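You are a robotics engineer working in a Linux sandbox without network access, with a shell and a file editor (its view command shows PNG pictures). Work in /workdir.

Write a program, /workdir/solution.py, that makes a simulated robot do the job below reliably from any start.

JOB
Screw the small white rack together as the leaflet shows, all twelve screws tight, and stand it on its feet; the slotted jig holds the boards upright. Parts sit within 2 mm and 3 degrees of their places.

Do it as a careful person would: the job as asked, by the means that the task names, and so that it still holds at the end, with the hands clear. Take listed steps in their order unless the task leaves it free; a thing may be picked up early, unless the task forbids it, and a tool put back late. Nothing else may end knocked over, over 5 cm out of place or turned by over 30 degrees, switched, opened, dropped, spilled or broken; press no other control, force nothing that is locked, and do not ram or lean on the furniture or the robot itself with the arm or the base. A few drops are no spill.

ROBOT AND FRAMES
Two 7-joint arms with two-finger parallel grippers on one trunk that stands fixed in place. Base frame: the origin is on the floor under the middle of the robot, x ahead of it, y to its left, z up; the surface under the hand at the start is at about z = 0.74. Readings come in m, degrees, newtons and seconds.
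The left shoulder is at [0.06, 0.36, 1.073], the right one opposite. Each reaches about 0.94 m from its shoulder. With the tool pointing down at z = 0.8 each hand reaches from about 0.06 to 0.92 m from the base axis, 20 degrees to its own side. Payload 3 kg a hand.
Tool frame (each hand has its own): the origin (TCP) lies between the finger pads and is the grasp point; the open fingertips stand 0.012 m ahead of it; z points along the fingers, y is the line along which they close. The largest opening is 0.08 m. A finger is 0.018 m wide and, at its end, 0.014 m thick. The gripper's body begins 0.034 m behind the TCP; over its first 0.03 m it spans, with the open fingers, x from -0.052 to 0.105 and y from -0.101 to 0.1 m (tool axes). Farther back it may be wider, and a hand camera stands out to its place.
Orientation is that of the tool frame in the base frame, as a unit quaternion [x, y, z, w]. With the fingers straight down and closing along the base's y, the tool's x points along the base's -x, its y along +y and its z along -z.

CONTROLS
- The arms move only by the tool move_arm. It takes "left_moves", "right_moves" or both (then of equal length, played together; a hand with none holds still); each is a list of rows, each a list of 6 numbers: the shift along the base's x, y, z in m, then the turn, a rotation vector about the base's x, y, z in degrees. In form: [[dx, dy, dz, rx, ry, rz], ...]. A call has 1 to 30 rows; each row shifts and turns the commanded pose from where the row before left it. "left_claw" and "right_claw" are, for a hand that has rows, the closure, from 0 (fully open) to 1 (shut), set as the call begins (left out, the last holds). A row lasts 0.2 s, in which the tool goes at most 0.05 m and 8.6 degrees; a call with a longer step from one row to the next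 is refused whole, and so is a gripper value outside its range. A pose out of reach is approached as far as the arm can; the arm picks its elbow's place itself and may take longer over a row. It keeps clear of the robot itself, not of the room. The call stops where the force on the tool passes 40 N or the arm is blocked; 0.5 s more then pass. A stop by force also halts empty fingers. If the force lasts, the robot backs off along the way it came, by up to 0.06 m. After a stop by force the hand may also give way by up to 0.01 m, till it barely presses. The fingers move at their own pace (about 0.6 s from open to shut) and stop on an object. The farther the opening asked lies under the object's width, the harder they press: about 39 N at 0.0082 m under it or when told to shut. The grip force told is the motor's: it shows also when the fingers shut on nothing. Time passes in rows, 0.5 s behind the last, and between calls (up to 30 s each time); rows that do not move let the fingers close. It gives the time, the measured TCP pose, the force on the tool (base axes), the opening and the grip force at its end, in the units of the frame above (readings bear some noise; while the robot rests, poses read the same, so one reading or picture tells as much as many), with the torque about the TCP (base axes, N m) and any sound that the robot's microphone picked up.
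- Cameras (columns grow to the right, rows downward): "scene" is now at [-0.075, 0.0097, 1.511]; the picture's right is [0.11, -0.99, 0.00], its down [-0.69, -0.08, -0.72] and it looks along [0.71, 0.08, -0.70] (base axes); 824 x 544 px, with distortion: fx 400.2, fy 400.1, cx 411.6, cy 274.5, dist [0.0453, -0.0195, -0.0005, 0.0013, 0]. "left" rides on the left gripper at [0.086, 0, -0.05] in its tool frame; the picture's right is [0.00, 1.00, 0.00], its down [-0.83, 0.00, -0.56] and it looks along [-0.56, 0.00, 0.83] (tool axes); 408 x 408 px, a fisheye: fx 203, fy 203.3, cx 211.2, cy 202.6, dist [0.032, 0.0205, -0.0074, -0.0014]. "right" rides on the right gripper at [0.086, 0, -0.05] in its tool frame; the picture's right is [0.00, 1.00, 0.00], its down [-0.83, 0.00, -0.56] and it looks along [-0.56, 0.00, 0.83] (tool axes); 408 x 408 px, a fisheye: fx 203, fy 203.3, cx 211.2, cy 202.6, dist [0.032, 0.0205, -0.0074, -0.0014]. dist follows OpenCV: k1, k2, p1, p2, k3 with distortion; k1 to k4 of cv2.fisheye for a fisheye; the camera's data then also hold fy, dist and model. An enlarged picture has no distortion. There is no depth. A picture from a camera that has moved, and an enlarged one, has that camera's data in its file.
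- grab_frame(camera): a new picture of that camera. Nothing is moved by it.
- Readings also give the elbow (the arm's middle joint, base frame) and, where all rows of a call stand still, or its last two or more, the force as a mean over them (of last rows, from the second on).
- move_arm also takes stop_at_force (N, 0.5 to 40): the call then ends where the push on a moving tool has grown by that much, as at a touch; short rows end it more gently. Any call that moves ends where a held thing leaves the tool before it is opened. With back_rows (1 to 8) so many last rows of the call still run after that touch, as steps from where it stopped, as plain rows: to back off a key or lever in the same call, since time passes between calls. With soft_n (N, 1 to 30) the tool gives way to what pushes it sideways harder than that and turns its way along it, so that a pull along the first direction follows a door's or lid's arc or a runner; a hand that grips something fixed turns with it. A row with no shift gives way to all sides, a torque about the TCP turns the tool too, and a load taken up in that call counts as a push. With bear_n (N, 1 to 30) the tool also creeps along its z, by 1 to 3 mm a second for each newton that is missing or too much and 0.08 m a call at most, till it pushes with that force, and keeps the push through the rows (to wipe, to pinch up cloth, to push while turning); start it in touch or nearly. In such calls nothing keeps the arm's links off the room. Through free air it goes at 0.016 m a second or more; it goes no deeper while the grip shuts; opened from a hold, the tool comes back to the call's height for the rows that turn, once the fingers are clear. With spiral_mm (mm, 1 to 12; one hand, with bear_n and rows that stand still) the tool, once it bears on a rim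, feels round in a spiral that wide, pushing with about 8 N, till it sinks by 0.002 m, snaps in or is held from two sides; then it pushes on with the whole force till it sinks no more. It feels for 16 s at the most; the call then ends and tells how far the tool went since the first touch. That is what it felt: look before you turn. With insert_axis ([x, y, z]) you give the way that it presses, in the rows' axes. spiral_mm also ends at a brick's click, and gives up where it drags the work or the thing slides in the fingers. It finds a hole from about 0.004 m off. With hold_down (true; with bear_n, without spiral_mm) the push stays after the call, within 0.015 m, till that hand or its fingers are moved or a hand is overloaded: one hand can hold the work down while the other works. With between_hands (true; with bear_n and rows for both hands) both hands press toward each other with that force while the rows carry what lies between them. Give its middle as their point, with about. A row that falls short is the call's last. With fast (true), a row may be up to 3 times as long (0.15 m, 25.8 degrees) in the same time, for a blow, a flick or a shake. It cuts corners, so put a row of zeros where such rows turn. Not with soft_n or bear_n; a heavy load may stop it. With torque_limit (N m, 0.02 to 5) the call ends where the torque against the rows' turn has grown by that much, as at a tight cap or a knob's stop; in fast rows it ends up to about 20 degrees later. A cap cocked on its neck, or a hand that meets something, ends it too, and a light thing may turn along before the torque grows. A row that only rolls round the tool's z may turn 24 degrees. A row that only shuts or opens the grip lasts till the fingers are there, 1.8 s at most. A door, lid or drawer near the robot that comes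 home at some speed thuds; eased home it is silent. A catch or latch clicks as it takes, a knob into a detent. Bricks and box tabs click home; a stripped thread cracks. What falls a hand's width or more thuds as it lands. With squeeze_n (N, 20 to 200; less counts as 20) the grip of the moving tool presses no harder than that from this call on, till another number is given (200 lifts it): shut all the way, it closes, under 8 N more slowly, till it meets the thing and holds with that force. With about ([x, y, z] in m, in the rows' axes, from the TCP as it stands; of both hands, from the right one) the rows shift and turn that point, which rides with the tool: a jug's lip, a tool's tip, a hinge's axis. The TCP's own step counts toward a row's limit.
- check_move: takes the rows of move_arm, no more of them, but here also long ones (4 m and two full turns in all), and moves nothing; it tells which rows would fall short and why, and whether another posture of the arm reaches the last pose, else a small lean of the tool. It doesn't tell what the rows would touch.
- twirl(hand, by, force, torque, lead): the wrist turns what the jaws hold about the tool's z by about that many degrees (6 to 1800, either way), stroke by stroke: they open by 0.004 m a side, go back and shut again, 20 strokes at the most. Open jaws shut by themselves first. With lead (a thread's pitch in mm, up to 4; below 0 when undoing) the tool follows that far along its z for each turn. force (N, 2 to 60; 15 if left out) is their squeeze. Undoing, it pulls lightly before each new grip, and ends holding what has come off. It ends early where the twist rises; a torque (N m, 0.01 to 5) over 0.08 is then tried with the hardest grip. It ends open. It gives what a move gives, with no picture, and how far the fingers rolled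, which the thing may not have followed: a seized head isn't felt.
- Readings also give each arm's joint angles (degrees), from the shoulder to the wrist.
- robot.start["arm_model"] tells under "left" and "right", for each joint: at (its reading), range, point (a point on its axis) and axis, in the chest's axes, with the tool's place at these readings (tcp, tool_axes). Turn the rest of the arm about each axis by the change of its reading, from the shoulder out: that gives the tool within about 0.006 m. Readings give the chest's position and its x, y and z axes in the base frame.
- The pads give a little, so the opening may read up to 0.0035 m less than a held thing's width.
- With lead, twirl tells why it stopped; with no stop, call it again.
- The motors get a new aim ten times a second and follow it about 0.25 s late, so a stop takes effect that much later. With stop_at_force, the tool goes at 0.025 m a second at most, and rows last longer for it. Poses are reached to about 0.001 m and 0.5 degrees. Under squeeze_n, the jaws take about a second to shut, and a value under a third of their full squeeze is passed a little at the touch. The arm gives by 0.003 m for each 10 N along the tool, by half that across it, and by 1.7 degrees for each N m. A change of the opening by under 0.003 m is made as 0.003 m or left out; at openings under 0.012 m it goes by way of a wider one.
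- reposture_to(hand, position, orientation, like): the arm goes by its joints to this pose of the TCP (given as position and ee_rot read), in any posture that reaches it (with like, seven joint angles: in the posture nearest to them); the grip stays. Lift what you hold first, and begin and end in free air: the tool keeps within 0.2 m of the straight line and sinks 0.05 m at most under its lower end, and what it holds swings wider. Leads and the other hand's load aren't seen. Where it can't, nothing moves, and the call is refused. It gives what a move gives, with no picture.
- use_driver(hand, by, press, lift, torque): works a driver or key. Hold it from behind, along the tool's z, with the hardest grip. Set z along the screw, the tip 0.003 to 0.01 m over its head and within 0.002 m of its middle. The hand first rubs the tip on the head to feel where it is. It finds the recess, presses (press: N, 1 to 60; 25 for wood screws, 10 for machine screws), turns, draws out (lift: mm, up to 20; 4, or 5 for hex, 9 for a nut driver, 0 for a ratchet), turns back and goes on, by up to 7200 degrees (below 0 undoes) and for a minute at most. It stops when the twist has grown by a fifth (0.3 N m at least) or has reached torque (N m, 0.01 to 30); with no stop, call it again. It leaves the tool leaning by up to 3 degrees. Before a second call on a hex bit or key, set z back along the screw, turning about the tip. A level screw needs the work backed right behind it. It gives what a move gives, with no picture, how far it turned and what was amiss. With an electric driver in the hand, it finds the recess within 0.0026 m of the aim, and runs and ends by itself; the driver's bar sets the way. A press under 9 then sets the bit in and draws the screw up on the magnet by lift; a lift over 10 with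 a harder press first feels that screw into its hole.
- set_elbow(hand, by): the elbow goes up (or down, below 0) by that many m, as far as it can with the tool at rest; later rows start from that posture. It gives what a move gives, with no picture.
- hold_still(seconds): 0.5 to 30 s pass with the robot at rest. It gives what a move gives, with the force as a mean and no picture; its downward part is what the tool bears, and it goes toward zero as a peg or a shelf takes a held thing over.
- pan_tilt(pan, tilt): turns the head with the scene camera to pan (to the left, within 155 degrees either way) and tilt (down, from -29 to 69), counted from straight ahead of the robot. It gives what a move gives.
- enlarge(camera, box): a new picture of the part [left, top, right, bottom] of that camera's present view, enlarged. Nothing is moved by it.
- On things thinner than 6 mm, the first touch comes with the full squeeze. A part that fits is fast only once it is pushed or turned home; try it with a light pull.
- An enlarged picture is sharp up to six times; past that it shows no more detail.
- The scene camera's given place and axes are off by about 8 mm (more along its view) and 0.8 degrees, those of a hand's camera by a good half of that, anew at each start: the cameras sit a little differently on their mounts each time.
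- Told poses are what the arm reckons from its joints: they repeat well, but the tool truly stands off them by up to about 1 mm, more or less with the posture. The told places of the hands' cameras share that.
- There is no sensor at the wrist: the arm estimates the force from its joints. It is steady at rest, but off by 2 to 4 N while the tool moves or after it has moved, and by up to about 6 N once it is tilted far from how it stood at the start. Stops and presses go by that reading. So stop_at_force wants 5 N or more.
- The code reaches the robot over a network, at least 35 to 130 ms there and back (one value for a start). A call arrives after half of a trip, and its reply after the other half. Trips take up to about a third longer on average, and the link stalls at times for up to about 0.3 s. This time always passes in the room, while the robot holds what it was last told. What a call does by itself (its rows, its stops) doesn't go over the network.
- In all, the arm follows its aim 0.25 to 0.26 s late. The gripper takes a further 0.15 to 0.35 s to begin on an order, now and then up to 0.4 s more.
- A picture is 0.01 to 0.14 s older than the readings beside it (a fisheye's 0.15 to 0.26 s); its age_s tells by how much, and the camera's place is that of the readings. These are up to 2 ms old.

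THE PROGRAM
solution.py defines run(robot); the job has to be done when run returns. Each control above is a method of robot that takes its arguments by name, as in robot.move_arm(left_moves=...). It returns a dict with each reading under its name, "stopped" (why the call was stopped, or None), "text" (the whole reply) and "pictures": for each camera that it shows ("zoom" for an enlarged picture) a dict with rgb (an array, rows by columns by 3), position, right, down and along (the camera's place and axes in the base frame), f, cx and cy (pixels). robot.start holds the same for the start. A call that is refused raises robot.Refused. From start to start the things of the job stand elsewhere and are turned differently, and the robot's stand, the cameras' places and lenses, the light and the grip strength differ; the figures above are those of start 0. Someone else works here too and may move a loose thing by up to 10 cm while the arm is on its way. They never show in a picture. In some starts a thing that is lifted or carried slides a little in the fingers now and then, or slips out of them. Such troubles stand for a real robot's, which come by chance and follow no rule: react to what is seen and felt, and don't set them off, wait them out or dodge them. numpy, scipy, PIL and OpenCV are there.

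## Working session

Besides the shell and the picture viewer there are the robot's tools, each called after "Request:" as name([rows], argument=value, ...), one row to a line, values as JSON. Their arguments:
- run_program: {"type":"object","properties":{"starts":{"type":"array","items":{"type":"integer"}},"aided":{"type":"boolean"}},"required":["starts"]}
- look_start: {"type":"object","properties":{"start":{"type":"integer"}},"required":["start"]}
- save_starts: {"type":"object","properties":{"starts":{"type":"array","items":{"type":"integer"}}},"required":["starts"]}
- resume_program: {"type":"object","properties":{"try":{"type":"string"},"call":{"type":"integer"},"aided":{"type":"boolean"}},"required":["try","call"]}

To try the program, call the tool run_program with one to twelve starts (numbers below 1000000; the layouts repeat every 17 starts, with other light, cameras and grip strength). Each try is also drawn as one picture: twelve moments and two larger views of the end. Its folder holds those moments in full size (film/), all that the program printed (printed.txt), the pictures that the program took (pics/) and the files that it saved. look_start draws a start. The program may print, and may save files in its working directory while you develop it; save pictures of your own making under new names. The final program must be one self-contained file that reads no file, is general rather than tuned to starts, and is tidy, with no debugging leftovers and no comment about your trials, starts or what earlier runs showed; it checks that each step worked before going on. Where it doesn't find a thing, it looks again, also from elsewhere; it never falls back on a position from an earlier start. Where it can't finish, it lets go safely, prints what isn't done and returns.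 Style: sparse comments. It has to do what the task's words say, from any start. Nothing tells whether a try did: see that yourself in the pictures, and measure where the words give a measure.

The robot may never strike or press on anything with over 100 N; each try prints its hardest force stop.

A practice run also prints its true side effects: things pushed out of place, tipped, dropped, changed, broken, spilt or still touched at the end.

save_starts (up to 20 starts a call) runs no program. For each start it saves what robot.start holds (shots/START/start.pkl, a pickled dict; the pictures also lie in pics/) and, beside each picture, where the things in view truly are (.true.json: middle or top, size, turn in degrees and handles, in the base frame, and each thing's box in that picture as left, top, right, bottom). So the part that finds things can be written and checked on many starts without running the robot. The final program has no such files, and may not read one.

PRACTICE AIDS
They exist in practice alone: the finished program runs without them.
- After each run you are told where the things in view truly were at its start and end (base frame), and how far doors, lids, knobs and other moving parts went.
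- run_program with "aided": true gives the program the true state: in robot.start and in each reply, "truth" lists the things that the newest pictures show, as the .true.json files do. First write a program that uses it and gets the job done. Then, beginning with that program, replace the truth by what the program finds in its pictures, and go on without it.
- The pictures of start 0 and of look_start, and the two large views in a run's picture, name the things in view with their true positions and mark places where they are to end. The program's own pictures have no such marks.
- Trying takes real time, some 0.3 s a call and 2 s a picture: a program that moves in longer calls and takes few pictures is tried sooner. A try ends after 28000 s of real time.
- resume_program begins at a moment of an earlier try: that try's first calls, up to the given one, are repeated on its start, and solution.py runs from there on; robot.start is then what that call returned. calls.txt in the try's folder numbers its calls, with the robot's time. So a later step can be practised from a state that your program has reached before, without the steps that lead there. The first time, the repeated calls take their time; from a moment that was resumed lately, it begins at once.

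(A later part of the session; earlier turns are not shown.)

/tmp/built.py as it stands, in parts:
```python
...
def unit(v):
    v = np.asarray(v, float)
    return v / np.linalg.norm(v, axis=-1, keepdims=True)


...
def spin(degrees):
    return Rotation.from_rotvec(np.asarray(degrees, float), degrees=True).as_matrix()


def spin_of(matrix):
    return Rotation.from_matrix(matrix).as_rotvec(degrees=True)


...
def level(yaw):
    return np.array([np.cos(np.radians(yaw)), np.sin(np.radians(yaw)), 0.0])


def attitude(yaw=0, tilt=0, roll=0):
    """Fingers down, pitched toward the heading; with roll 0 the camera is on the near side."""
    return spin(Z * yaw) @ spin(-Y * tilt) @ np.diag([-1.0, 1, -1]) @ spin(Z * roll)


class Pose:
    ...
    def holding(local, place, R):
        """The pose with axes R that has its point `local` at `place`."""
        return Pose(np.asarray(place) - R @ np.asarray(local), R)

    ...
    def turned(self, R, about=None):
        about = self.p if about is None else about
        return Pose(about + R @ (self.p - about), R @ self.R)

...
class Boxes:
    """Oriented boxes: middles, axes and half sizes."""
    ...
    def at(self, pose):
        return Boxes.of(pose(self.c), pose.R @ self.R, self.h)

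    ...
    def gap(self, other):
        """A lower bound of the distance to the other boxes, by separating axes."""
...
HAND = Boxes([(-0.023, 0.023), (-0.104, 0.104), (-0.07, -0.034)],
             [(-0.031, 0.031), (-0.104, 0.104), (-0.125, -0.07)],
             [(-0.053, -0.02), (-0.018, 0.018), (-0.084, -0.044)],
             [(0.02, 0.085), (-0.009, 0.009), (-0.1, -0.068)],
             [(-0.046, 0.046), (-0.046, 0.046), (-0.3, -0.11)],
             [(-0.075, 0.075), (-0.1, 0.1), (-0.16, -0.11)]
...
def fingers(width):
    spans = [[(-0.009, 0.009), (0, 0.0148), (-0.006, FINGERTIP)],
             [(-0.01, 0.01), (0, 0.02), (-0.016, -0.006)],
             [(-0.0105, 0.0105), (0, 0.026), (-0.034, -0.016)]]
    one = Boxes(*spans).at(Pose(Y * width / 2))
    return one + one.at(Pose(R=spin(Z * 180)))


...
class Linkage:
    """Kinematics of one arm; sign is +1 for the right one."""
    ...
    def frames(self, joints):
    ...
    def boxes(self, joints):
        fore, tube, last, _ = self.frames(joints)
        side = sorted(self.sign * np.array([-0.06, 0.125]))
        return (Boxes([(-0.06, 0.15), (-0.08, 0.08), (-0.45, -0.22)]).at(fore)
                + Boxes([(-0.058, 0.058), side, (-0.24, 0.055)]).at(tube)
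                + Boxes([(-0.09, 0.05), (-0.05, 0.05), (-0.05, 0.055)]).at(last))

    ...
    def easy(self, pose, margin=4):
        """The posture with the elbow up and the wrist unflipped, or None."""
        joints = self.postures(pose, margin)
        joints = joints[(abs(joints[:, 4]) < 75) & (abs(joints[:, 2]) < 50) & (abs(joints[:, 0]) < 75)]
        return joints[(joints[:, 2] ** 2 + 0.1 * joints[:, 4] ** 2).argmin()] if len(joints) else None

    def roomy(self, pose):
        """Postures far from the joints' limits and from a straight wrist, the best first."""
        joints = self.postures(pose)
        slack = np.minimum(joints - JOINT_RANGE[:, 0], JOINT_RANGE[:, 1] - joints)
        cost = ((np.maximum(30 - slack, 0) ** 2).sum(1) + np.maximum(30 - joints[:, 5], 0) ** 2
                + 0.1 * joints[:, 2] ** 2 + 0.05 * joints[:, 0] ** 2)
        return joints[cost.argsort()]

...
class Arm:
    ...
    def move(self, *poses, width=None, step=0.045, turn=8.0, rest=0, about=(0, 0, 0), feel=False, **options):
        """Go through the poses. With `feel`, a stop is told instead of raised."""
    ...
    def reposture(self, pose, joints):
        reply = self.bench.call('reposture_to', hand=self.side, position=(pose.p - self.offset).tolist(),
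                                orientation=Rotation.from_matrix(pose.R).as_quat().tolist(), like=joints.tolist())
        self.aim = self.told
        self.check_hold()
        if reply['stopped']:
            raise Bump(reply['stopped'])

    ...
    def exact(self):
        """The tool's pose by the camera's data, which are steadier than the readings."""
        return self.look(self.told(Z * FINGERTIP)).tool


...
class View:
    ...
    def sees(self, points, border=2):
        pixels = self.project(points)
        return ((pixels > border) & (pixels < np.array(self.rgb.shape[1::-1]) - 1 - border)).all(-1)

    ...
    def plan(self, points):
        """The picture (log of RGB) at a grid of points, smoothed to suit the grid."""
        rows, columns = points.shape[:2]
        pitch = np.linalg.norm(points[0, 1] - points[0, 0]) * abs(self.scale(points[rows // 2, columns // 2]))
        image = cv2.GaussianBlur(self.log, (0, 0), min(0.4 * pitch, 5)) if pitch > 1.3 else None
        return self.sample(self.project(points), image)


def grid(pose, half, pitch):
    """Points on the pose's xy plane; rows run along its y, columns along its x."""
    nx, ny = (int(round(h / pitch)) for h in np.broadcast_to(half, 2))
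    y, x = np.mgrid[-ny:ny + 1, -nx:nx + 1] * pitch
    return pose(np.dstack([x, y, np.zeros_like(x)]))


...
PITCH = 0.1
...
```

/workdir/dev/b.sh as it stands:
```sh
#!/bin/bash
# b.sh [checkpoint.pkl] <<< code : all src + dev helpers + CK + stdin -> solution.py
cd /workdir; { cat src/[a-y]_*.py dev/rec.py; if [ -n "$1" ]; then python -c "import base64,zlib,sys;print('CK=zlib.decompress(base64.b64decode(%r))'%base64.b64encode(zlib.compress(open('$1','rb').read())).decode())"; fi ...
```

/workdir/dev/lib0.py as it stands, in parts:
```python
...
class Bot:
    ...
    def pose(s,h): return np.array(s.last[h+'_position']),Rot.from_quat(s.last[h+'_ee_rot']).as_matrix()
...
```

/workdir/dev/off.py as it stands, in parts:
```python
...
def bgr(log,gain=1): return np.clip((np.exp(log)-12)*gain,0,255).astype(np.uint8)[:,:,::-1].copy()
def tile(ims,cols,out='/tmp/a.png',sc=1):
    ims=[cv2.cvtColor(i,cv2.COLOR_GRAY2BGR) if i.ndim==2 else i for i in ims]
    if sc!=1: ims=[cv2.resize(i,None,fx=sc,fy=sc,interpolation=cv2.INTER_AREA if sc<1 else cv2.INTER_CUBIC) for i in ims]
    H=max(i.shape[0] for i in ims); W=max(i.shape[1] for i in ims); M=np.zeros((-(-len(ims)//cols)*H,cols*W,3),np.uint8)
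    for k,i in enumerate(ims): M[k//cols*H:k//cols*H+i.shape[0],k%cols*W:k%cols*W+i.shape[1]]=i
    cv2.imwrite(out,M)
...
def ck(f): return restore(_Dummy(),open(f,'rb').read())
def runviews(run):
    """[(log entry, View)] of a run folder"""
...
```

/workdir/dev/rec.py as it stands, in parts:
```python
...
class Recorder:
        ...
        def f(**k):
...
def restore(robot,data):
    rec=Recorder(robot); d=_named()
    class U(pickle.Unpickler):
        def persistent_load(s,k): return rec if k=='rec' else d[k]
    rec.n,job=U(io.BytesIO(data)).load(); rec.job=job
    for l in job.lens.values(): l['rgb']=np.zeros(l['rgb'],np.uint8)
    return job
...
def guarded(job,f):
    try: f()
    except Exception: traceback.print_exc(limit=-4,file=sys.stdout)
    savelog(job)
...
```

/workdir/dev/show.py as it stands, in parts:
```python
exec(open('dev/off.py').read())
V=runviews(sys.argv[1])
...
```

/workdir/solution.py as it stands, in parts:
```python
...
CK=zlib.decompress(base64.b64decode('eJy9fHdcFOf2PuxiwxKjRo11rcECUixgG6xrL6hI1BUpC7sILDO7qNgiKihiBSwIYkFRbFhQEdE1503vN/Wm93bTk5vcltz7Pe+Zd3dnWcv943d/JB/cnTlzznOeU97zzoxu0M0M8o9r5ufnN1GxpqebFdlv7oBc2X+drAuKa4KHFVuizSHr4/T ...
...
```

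```bash
cd /workdir; cat > /tmp/t.py <<'EOF'
exec(open('dev/off.py').read())
j=ck('runs/026_start18/ck_bit.pkl'); f=j.frames[0]; h=f.pose([-PITCH,-0.028,0])
ims=[]
for l,v in runviews(sys.argv[1]):
    if l['tag']=='drive' and v.sees(h):
        if l['cam']=='left': v.pose=v.pose+np.array([-.0005,-.0004,.0008])
        eye=unit((v.pose.p-h)*[1,1,0]); side=np.cross(Z,eye)
        g=grid(Pose(h+Z*0.01,np.c_[side,Z,eye]),(0.008,0.016),0.0001)
        im=bgr(v.plan(g),1.5)[::-1].copy()
        im[::4,80]=(0,0,255); im[::8,[70,90,60,100]]=(0,255,0); im[260,::4]=(0,0,255)
        cv2.putText(im,l['cam'][0]+str(l['n']),(2,12),0,.45,(0,255,255)); ims.append(im)
tile(ims,6)
EOF
python /tmp/t.py runs/030_start18
```

```text
(no output)
```

View /tmp/a.png

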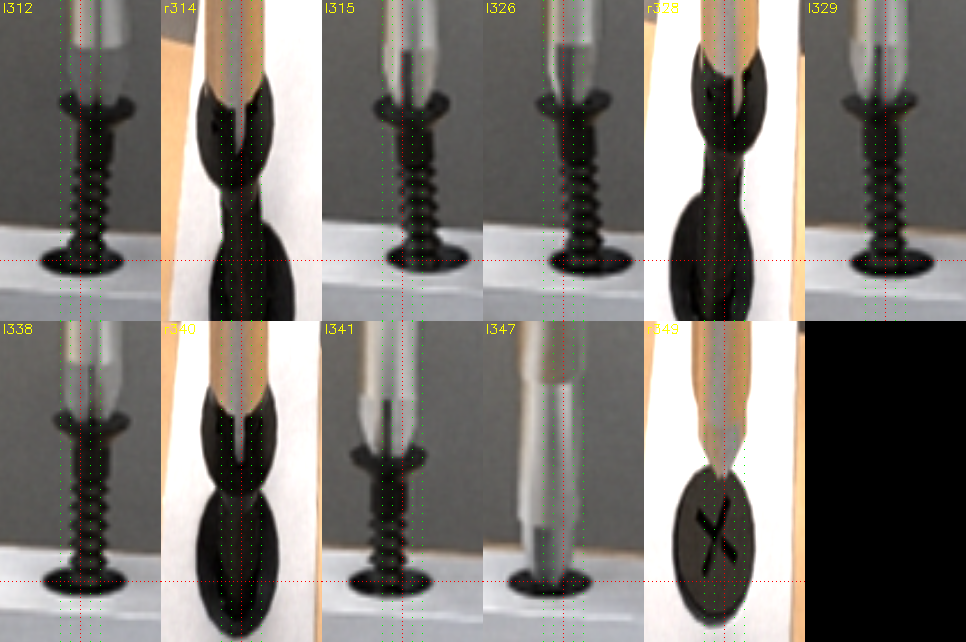

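```bash
cd /workdir; head -32 runs/011_start0/printed.txt | cut -c1-120
```

```text
[0.3 0.  0. ] [ 0.89  0.11 -0.04] [-0.02  0.02  0.01]
[0.6 0.  0. ] [0.89 0.11 0.07] [-0.02  0.01  0.01]
[0.9 0.  0. ] [0.89 0.11 0.07] [-0.02  0.01  0.01]
[1.2 0.  0. ] [1.49 0.31 0.06] [0.   0.02 0.  ]
[0.9 0.  0. ] [1.49 0.31 0.06] [0.   0.03 0.  ]
[0.6 0.  0. ] [0.79 0.32 0.01] [-0.01 -0.01  0.02]
[0.3 0.  0. ] [ 0.8   0.2  -0.12] [-0.02  0.01  0.  ]
[-0.  0.  0.] [ 0.8   0.2  -0.12] [-0.02  0.01  0.  ]
[-0.   0.3  0. ] [ 0.8   0.2  -0.12] [-0.02  0.01  0.  ]
[-0.   0.6  0. ] [0.69 1.24 0.18] [-0.02  0.    0.02]
[-0.   0.9  0. ] [0.69 1.12 0.19] [-0.02  0.    0.02]
[-0.   1.2  0. ] [0.69 1.12 0.19] [-0.02  0.    0.02]
[-0.   0.9  0. ] [0.69 1.12 0.19] [-0.02  0.    0.02]
[-0.   0.6  0. ] [0.69 1.13 0.19] [-0.02  0.    0.02]
[-0.   0.3  0. ] [ 0.89  0.51 -0.03] [0.   0.02 0.  ]
[-0. -0.  0.] [ 0.89  0.51 -0.04] [-0.01  0.02  0.01]
[-0.  -0.   0.3] [ 0.89  0.51 -0.04] [-0.01  0.02  0.01]
[-0.  -0.   0.6] [-0.2   0.    0.97] [-0.02  0.01  0.  ]
[-0.  -0.   0.9] [-0.1   0.    0.97] [-0.02  0.01  0.  ]
[-0.  -0.   0.6] [-0.1   0.    0.97] [-0.02  0.01  0.  ]
[-0.  -0.   0.3] [-0.1   0.    0.97] [-0.02  0.01  0.  ]
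[-0. -0. -0.] [-0.41  0.12 -0.02] [-0.01  0.01  0.01]
[ 5. -0. -0.] [ 5.59 -0.08 -0.04] [-0.01  0.02  0.01]
[ 0. -0. -0.] [ 0.39  0.31 -0.34] [-0.02  0.02  0.01]
[ 0.  5. -0.] [-0.11  4.73 -0.13] [-0.03  0.01  0.02]
[ 0.  0. -0.] [ 0.3   0.   -0.01] [-0.    0.01  0.  ]
[ 0.  0. 20.] [ 0.6  0.3 20.3] [-0.01 -0.    0.  ]
[0. 0. 0.] [-0.01  0.22  0.57] [-0.01  0.02  0.01]
```

```bash
cd /workdir; dev/b.sh runs/026_start18/ck_bit.pkl <<'EOF'
def run(robot):
    j=restore(robot,CK); j.__class__=Driller; L,R=j.left,j.right
    def go():
        rng=np.random.default_rng(1)
        base=R.aim+Z*0.02
        for name,arm,base in (('R',R,base),('L',L,L.aim)):
          for mode in range(3):
            goal=base.turned(spin(rng.normal(0,.4,3)))+rng.normal(0,.002,3)
            arm.move(goal,rest=2)
            out=[]
            for k in range(4):
                now=arm.exact(); shift,twist=goal.p-now.p,spin_of(goal.R@now.R.T)
                out.append('%s %s'%((shift*1e3).round(2),twist.round(2)))
                if k==3: break
                aim=arm.aim.turned(spin(twist))+shift
                if mode==0: arm.move(aim+Z*0.006,aim,step=0.003,rest=2)
                elif mode==1: arm.move(aim+Z*0.008,aim+Z*0.004,aim+Z*0.002,aim,step=0.008,rest=2)
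                else: arm.move((aim+Z*0.006).turned(spin(Z*2)),aim,step=0.006,rest=2)
            print(name,mode,' | '.join(out))
    guarded(j,go)
EOF
```

```text
(no output)
```

Request:
resume_program(try="026_start18", call=296)

```text
start 18: the program ran to its end; ended at 377 s after 48 calls; force stops 0; side effects: dr power is still touched; picture: runs/031_start18/film.png
truly, at the start (base frame, m): small ladder frame middle [0.645, 0.0, 0.747], turned -90.0 degrees; small shelf board middle [0.75, 0.464, 0.795], turned -4.0 degrees; small shelf board middle [0.746, 0.415, 0.795], turned -4.0 degrees; small shelf board middle [0.743, 0.365, 0.795], turned -4.0 degrees; small ladder frame middle [0.735, 0.258, 0.765], turned -4.0 degrees; black screw middle [0.646, -0.18, 0.743], turned 124.0 degrees; slotted jig middle [0.787, 0.015, 0.76], turned -91.0 degrees; shelf board insert middle [0.741, 0.34, 0.755], turned -94.0 degrees; screw holder middle [0.73, -0.3, 0.775], turned -90.0 degrees; cross screwdriver middle [0.824, -0.345, 0.843], turned -90.0 degrees; electric cross screwdriver middle [0.822, -0.256, 0.901], turned -90.0 degrees; way bar (green end pushed in: it drives in; red: o middle [0.817, -0.256, 0.85], slid to 0.005 (shut -0.005, open 0.005); electric cross screwdriver shaft middle [0.823, -0.255, 0.797], turned to -0.1 degrees (shut 0.0, open 360.0)
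truly, at the end (base frame, m): small ladder frame middle [0.623, 0.036, 0.925], turned 91.0 degrees; small shelf board middle [0.623, 0.115, 0.833], turned 93.0 degrees; small shelf board middle [0.625, 0.015, 0.833], turned 92.0 degrees; small shelf board middle [0.626, -0.084, 0.833], turned -88.0 degrees; small ladder frame middle [0.735, 0.258, 0.765], turned -4.0 degrees; black screw middle [0.646, -0.18, 0.743], turned 124.0 degrees; black screw middle [0.73, -0.198, 0.746], turned 117.0 degrees; black screw middle [0.74, -0.305, 0.751], turned -110.0 degrees; black screw middle [0.757, -0.199, 0.743], turned 30.0 degrees; black screw middle [0.773, -0.368, 0.751], turned 7.0 degrees; black screw middle [0.786, -0.195, 0.743], turned -68.0 degrees; black screw middle [0.697, -0.19, 0.743], turned -104.0 degrees; black screw middle [0.766, -0.416, 0.743], turned 179.0 degrees; black screw middle [0.652, -0.084, 0.933], turned -158.0 degrees; black screw middle [0.746, -0.278, 0.751], turned -20.0 degrees; black screw middle [0.73, -0.414, 0.743], turned 14.0 degrees
truly, parts that move: way bar (green end pushed in: it drives in; red: o slides from -5 (shut) to 5 (open) mm: 5 at the start, 5 to 5 on the way, 5 at the end; electric cross screwdriver shaft turns from 0 (shut) to 360 (open) degrees: -0.1 at the start, -0.1 to -0.1 on the way, -0.1 at the end
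R 0 [ 0.29 -0.46  0.33] [ 0.25 -0.17  0.4 ] | [-0.06 -0.46  0.06] [-0.26 -0.23 -0.11] | [-0.41  0.69 -0.53] [ 0.27  0.21 -0.1 ] | [ 0.69 -0.15  0.56] [-0.24  0.19 -0.1 ]
R 1 [ 0.53 -0.13  0.43] [-0.07  0.08  0.4 ] | [-0.31  0.04 -0.08] [ 0.22 -0.27  0.06] | [-0.11  0.05 -0.06] [ 0.22 -0.28  0.06] | [ 0.06  0.   -0.08] [-0.27  0.23  0.06]
R 2 [ 0.31 -0.15  0.43] [ 0.15 -0.09  0.24] | [-0.18  0.1  -0.18] [ 0.21 -0.19 -0.19] | [0.13 0.33 0.6 ] [-0.37  0.19  0.3 ] | [ 0.03 -0.7  -0.02] [ 0.16  0.11 -0.08]
L 0 [-0.5   0.94 -0.28] [-0.53 -0.53 -0.24] | [-1.18 -0.68  0.33] [-0.04 -0.03  0.25] | [0.23 0.28 0.45] [ 0.25  0.28 -0.06] | [-0.17 -0.82 -0.25] [ 0.24  0.28 -0.06]
L 1 [-1.56  0.52  0.59] [-0.54 -0.36 -0.14] | [ 0.43 -0.16 -0.34] [-0.02  0.13 -0.13] | [-0.34  0.08 -0.21] [-0.04  0.12  0.35] | [0.51 0.04 0.15] [ 0.45  0.11 -0.14]
L 2 [-1.48  0.22  0.35] [-0.22 -0.37  0.19] | [ 0.22 -0.16 -0.02] [-0.21  0.14 -0.08] | [ 0.01  0.12 -0.41] [0.25 0.15 0.03] | [-0.22  0.11  0.  ] [-0.23 -0.18 -0.2 ]
```

```bash
cd /workdir; dev/b.sh runs/026_start18/ck_bit.pkl <<'EOF'
def run(robot):
    j=restore(robot,CK); j.__class__=Driller; L,R=j.left,j.right
    def go():
        rng=np.random.default_rng(1)
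        base=R.aim+Z*0.02
        for name,arm,base in (('R',R,base),('L',L,L.aim)):
          for mode in range(2):
            goal=base.turned(spin(rng.normal(0,.4,3)))+rng.normal(0,.002,3)
            arm.move(goal,rest=2)
            out=[]; aim=goal; t=j.state['t']
            for k in range(5):
                now=arm.exact(); shift,twist=goal.p-now.p,spin_of(goal.R@now.R.T)
                out.append('%s %s'%((shift*1e3).round(2),twist.round(2)))
                if k==4: break
                if k==3: arm.move(arm.aim-Z*0.008,step=0.00201,rest=2); goal=goal-Z*0.008; continue
                if k and mode: aim=aim.turned(spin(twist))+shift
                arm.reposture(aim,arm.joints)
            print(name,mode,' | '.join(out),j.state['t']-t)
    guarded(j,go)
EOF
```

```text
(no output)
```

Request:
resume_program(try="026_start18", call=296)

```text
start 18: the program ran to its end; ended at 357 s after 40 calls; force stops 0; side effects: dr power is still touched; picture: runs/032_start18/film.png
truly, at the start (base frame, m): small ladder frame middle [0.645, 0.0, 0.747], turned -90.0 degrees; small shelf board middle [0.75, 0.464, 0.795], turned -4.0 degrees; small shelf board middle [0.746, 0.415, 0.795], turned -4.0 degrees; small shelf board middle [0.743, 0.365, 0.795], turned -4.0 degrees; small ladder frame middle [0.735, 0.258, 0.765], turned -4.0 degrees; black screw middle [0.646, -0.18, 0.743], turned 124.0 degrees; slotted jig middle [0.787, 0.015, 0.76], turned -91.0 degrees; shelf board insert middle [0.741, 0.34, 0.755], turned -94.0 degrees; screw holder middle [0.73, -0.3, 0.775], turned -90.0 degrees; cross screwdriver middle [0.824, -0.345, 0.843], turned -90.0 degrees; electric cross screwdriver middle [0.822, -0.256, 0.901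], turned -90.0 degrees; way bar (green end pushed in: it drives in; red: o middle [0.817, -0.256, 0.85], slid to 0.005 (shut -0.005, open 0.005); electric cross screwdriver shaft middle [0.823, -0.255, 0.797], turned to -0.1 degrees (shut 0.0, open 360.0)
truly, at the end (base frame, m): small ladder frame middle [0.623, 0.036, 0.925], turned 91.0 degrees; small shelf board middle [0.623, 0.115, 0.833], turned 93.0 degrees; small shelf board middle [0.625, 0.015, 0.833], turned 92.0 degrees; small shelf board middle [0.626, -0.084, 0.833], turned -88.0 degrees; small ladder frame middle [0.735, 0.258, 0.765], turned -4.0 degrees; black screw middle [0.646, -0.18, 0.743], turned 124.0 degrees; black screw middle [0.73, -0.198, 0.746], turned 117.0 degrees; black screw middle [0.74, -0.305, 0.751], turned -110.0 degrees; black screw middle [0.757, -0.199, 0.743], turned 30.0 degrees; black screw middle [0.773, -0.368, 0.751], turned 7.0 degrees; black screw middle [0.786, -0.195, 0.743], turned -68.0 degrees; black screw middle [0.697, -0.19, 0.743], turned -104.0 degrees; black screw middle [0.766, -0.416, 0.743], turned 179.0 degrees; black screw middle [0.652, -0.084, 0.933], turned -158.0 degrees; black screw middle [0.746, -0.278, 0.751], turned -20.0 degrees; black screw middle [0.73, -0.414, 0.743], turned 14.0 degrees
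truly, parts that move: way bar (green end pushed in: it drives in; red: o slides from -5 (shut) to 5 (open) mm: 5 at the start, 5 to 5 on the way, 5 at the end; electric cross screwdriver shaft turns from 0 (shut) to 360 (open) degrees: -0.1 at the start, -0.1 to -0.1 on the way, -0.1 at the end
R 0 [ 0.29 -0.46  0.33] [ 0.25 -0.17  0.4 ] | [0.   0.72 0.09] [-0.09 -0.21  0.01] | [-0.3  -0.48  0.2 ] [-0.1  -0.22  0.01] | [-0.3  -0.37  0.06] [-0.1  -0.2   0.01] | [-0.39 -0.03 -0.04] [-0.09 -0.2  -0.02] 4.5
R 1 [0.37 0.56 0.22] [ 0.06  0.17 -0.  ] | [ 0.47 -0.64 -0.11] [ 0.05  0.18 -0.  ] | [-0.8   0.46  0.01] [ 0.04 -0.35  0.  ] | [0.07 0.44 0.1 ] [ 0.07  0.18 -0.01] | [0.76 0.78 0.34] [0.06 0.16 0.01] 4.5
L 0 [-1.12  0.57 -0.19] [-0.5  -0.51  0.05] | [ 0.18  0.   -0.22] [0.01 0.01 0.06] | [ 0.17  0.11 -0.2 ] [0.   0.   0.06] | [ 0.17  0.11 -0.2 ] [-0.   -0.    0.06] | [-0.75  0.11 -0.35] [-0.03 -0.01  0.05] 4.400000000000034
L 1 [-0.31 -0.19  0.42] [-0.03 -0.04  0.23] | [-0.31 -0.09  0.41] [-0.03 -0.04  0.23] | [ 0.34  0.26 -0.07] [-0.03 -0.04 -0.26] | [0.01 0.12 0.15] [-0.05 -0.06  0.25] | [-0.34  0.01  0.33] [-0.03 -0.05  0.22] 4.5
```

```bash
cd /workdir; grep -nE "spiral|settled|fit jig|fit board |  T " runs/021_start18/printed.txt | head -24 | cut -c1-150; cat > /tmp/t.py <<'EOF'
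exec(open('dev/off.py').read())
L,Rr=Linkage(-1),Linkage(1)
print('pivot reach')
for xA,yc in ((.645,.1),(.645,-.05),(.695,.1),(.745,0)):
    hx,hy=xA+.085,yc-.3
    for name,edge,yaw in (('front',[hx-.1375,hy,.768],0),('right',[hx-.1,hy-.09,.768],90)):
        ok=[]
        for t in(-33,-25,-17,25):
            P=Pose.holding([0,0,.008],np.array(edge)-level(yaw)*.03+Z*.008,attitude(yaw,t)); q=Rr.easy(P); ok.append(None if q is None else int(q[3]))
        print(xA,yc,name,ok)
print('flip')
for xA,yc in ((.645,.1),(.645,-.05),(.695,.1),(.745,0)):
  table=Boxes([(xA-.115,1.5),(-.9,.9),(.70,.74)])
  for back in (0.11,0.13):
    for z in(.815,.833):
      out=[]
      for tilt in(90,83,76):
        P=Pose((xA+back-.0275,yc,z),attitude(0,tilt,180)); Q=L.roomy(P)
        best=None
        for q in Q[:200:5]:
            g=((HAND+fingers(.03)).at(P)+L.boxes(q)).gap(table)
            if best is None: best=(round(g*1e3),q.round().astype(int).tolist())
        out.append(best)
      print(xA,yc,back,z,[o and o[0] for o in out],out[0] and out[0][1])
EOF
python /tmp/t.py
```

```text
1: 109.5 fit board True 85 0.62 [0.7408 0.3646 0.7947] [ 0.    0.   -3.82]
2: 111.2 fit board True 118 0.87 [0.7421 0.3648 0.7943] [ 0.    0.   -4.22]
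3: 122.4 fit jig True 212 0.85 [0.6237 0.0157 0.7793] [0.   0.   1.09]
4: 122.4 fit board True 154 0.79 [ 0.6254 -0.0842  0.8723] [ 126.82    1.22 -126.79]
5: 127.5 settled 0.00028963886908952457 left -0.0006437615656680329
6: 136.6 fit board True 138 0.87 [0.7451 0.415  0.7937] [ 0.   0.  -4.2]
7: 138.3 fit board True 121 0.89 [0.7456 0.4146 0.7946] [ 0.    0.   -4.18]
8: 149.8 fit jig True 143 0.73 [0.6233 0.0161 0.7789] [0.   0.   1.07]
9: 149.8 fit board True 145 0.72 [0.6233 0.016  0.8707] [ 126.71    1.29 -127.26]
10: 155.4 settled 0.0008628883799740337 left 0.027825245973399415
11: 160.6 spiral [ 0.0002 -0.0017 -0.0009]
12: 169.1 fit board True 115 0.74 [0.7506 0.4654 0.7912] [ 0.    0.   -4.21]
13: 170.8 fit board True 115 0.86 [0.7492 0.4645 0.7935] [ 0.    0.   -4.04]
14: 181.7 fit jig True 96 0.88 [0.6228 0.0158 0.7788] [0.   0.   1.08]
15: 181.7 fit board True 146 0.72 [0.6208 0.1168 0.8704] [ 127.07    1.5  -126.72]
16: 187.4 settled 0.0011445352454233807 left 0.026191611702565898
17: 194.7 spiral [ 0.001  -0.0029 -0.0024]
21:   T small shelf board [0.623, 0.115, 0.833] 96.0 90
22:   T small shelf board [0.625, 0.015, 0.833] 96.0 90
23:   T small shelf board [0.626, -0.084, 0.833] 96.0 90
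24:   T shelf board insert [0.741, 0.34, 0.755] -94.0 0
29: 231.8 settled 0.0011741443838603443
32: 237.6 settled 0.0012597216155789581
39:   T small ladder frame [0.623, 0.035, 0.925] 91.0 0
pivot reach
0.645 0.1 front [102, 110, 117, 140]
0.645 0.1 right [113, 115, 118, 118]
0.645 -0.05 front [107, 115, 122, 147]
0.645 -0.05 right [116, 117, 119, 111]
0.695 0.1 front [88, 97, 106, 132]
0.695 0.1 right [101, 104, 107, 107]
0.745 0 front [77, 88, 97, 128]
0.745 0 right [93, 95, 96, 90]
flip
0.645 0.1 0.11 0.815 [0, 14, 29] [45, 51, -17, 107, -143, 63, -3]
0.645 0.1 0.11 0.833 [18, 32, 47] [44, 48, -17, 108, -144, 62, -4]
0.645 0.1 0.13 0.815 [0, 14, 29] [44, 53, -19, 102, -143, 60, -3]
0.645 0.1 0.13 0.833 [18, 32, 47] [44, 50, -18, 104, -144, 60, -4]
0.645 -0.05 0.11 0.815 [0, 14, 29] [37, 58, 3, 88, -137, 66, -24]
0.645 -0.05 0.11 0.833 [18, 32, 47] [38, 56, 1, 90, -136, 64, -24]
0.645 -0.05 0.13 0.815 [0, 14, 29] [38, 61, 0, 83, -136, 62, -24]
0.645 -0.05 0.13 0.833 [18, 32, 47] [37, 58, 1, 85, -136, 62, -25]
0.695 0.1 0.11 0.815 [0, 14, 29] [44, 57, -21, 95, -143, 56, -3]
0.695 0.1 0.11 0.833 [18, 32, 47] [43, 54, -20, 97, -143, 56, -4]
0.695 0.1 0.13 0.815 [0, 14, 29] [42, 59, -21, 90, -143, 54, -4]
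0.695 0.1 0.13 0.833 [18, 32, 47] [43, 57, -22, 92, -143, 53, -4]
0.745 0 0.11 0.815 [0, 14, 29] [35, 68, -8, 69, -137, 51, -22]
0.745 0 0.11 0.833 [18, 32, 47] [34, 65, -6, 71, -138, 51, -23]
0.745 0 0.13 0.815 [0, 14, 29] [33, 72, -6, 61, -137, 48, -25]
0.745 0 0.13 0.833 [18, 32, 47] [33, 69, -7, 63, -137, 48, -25]
```

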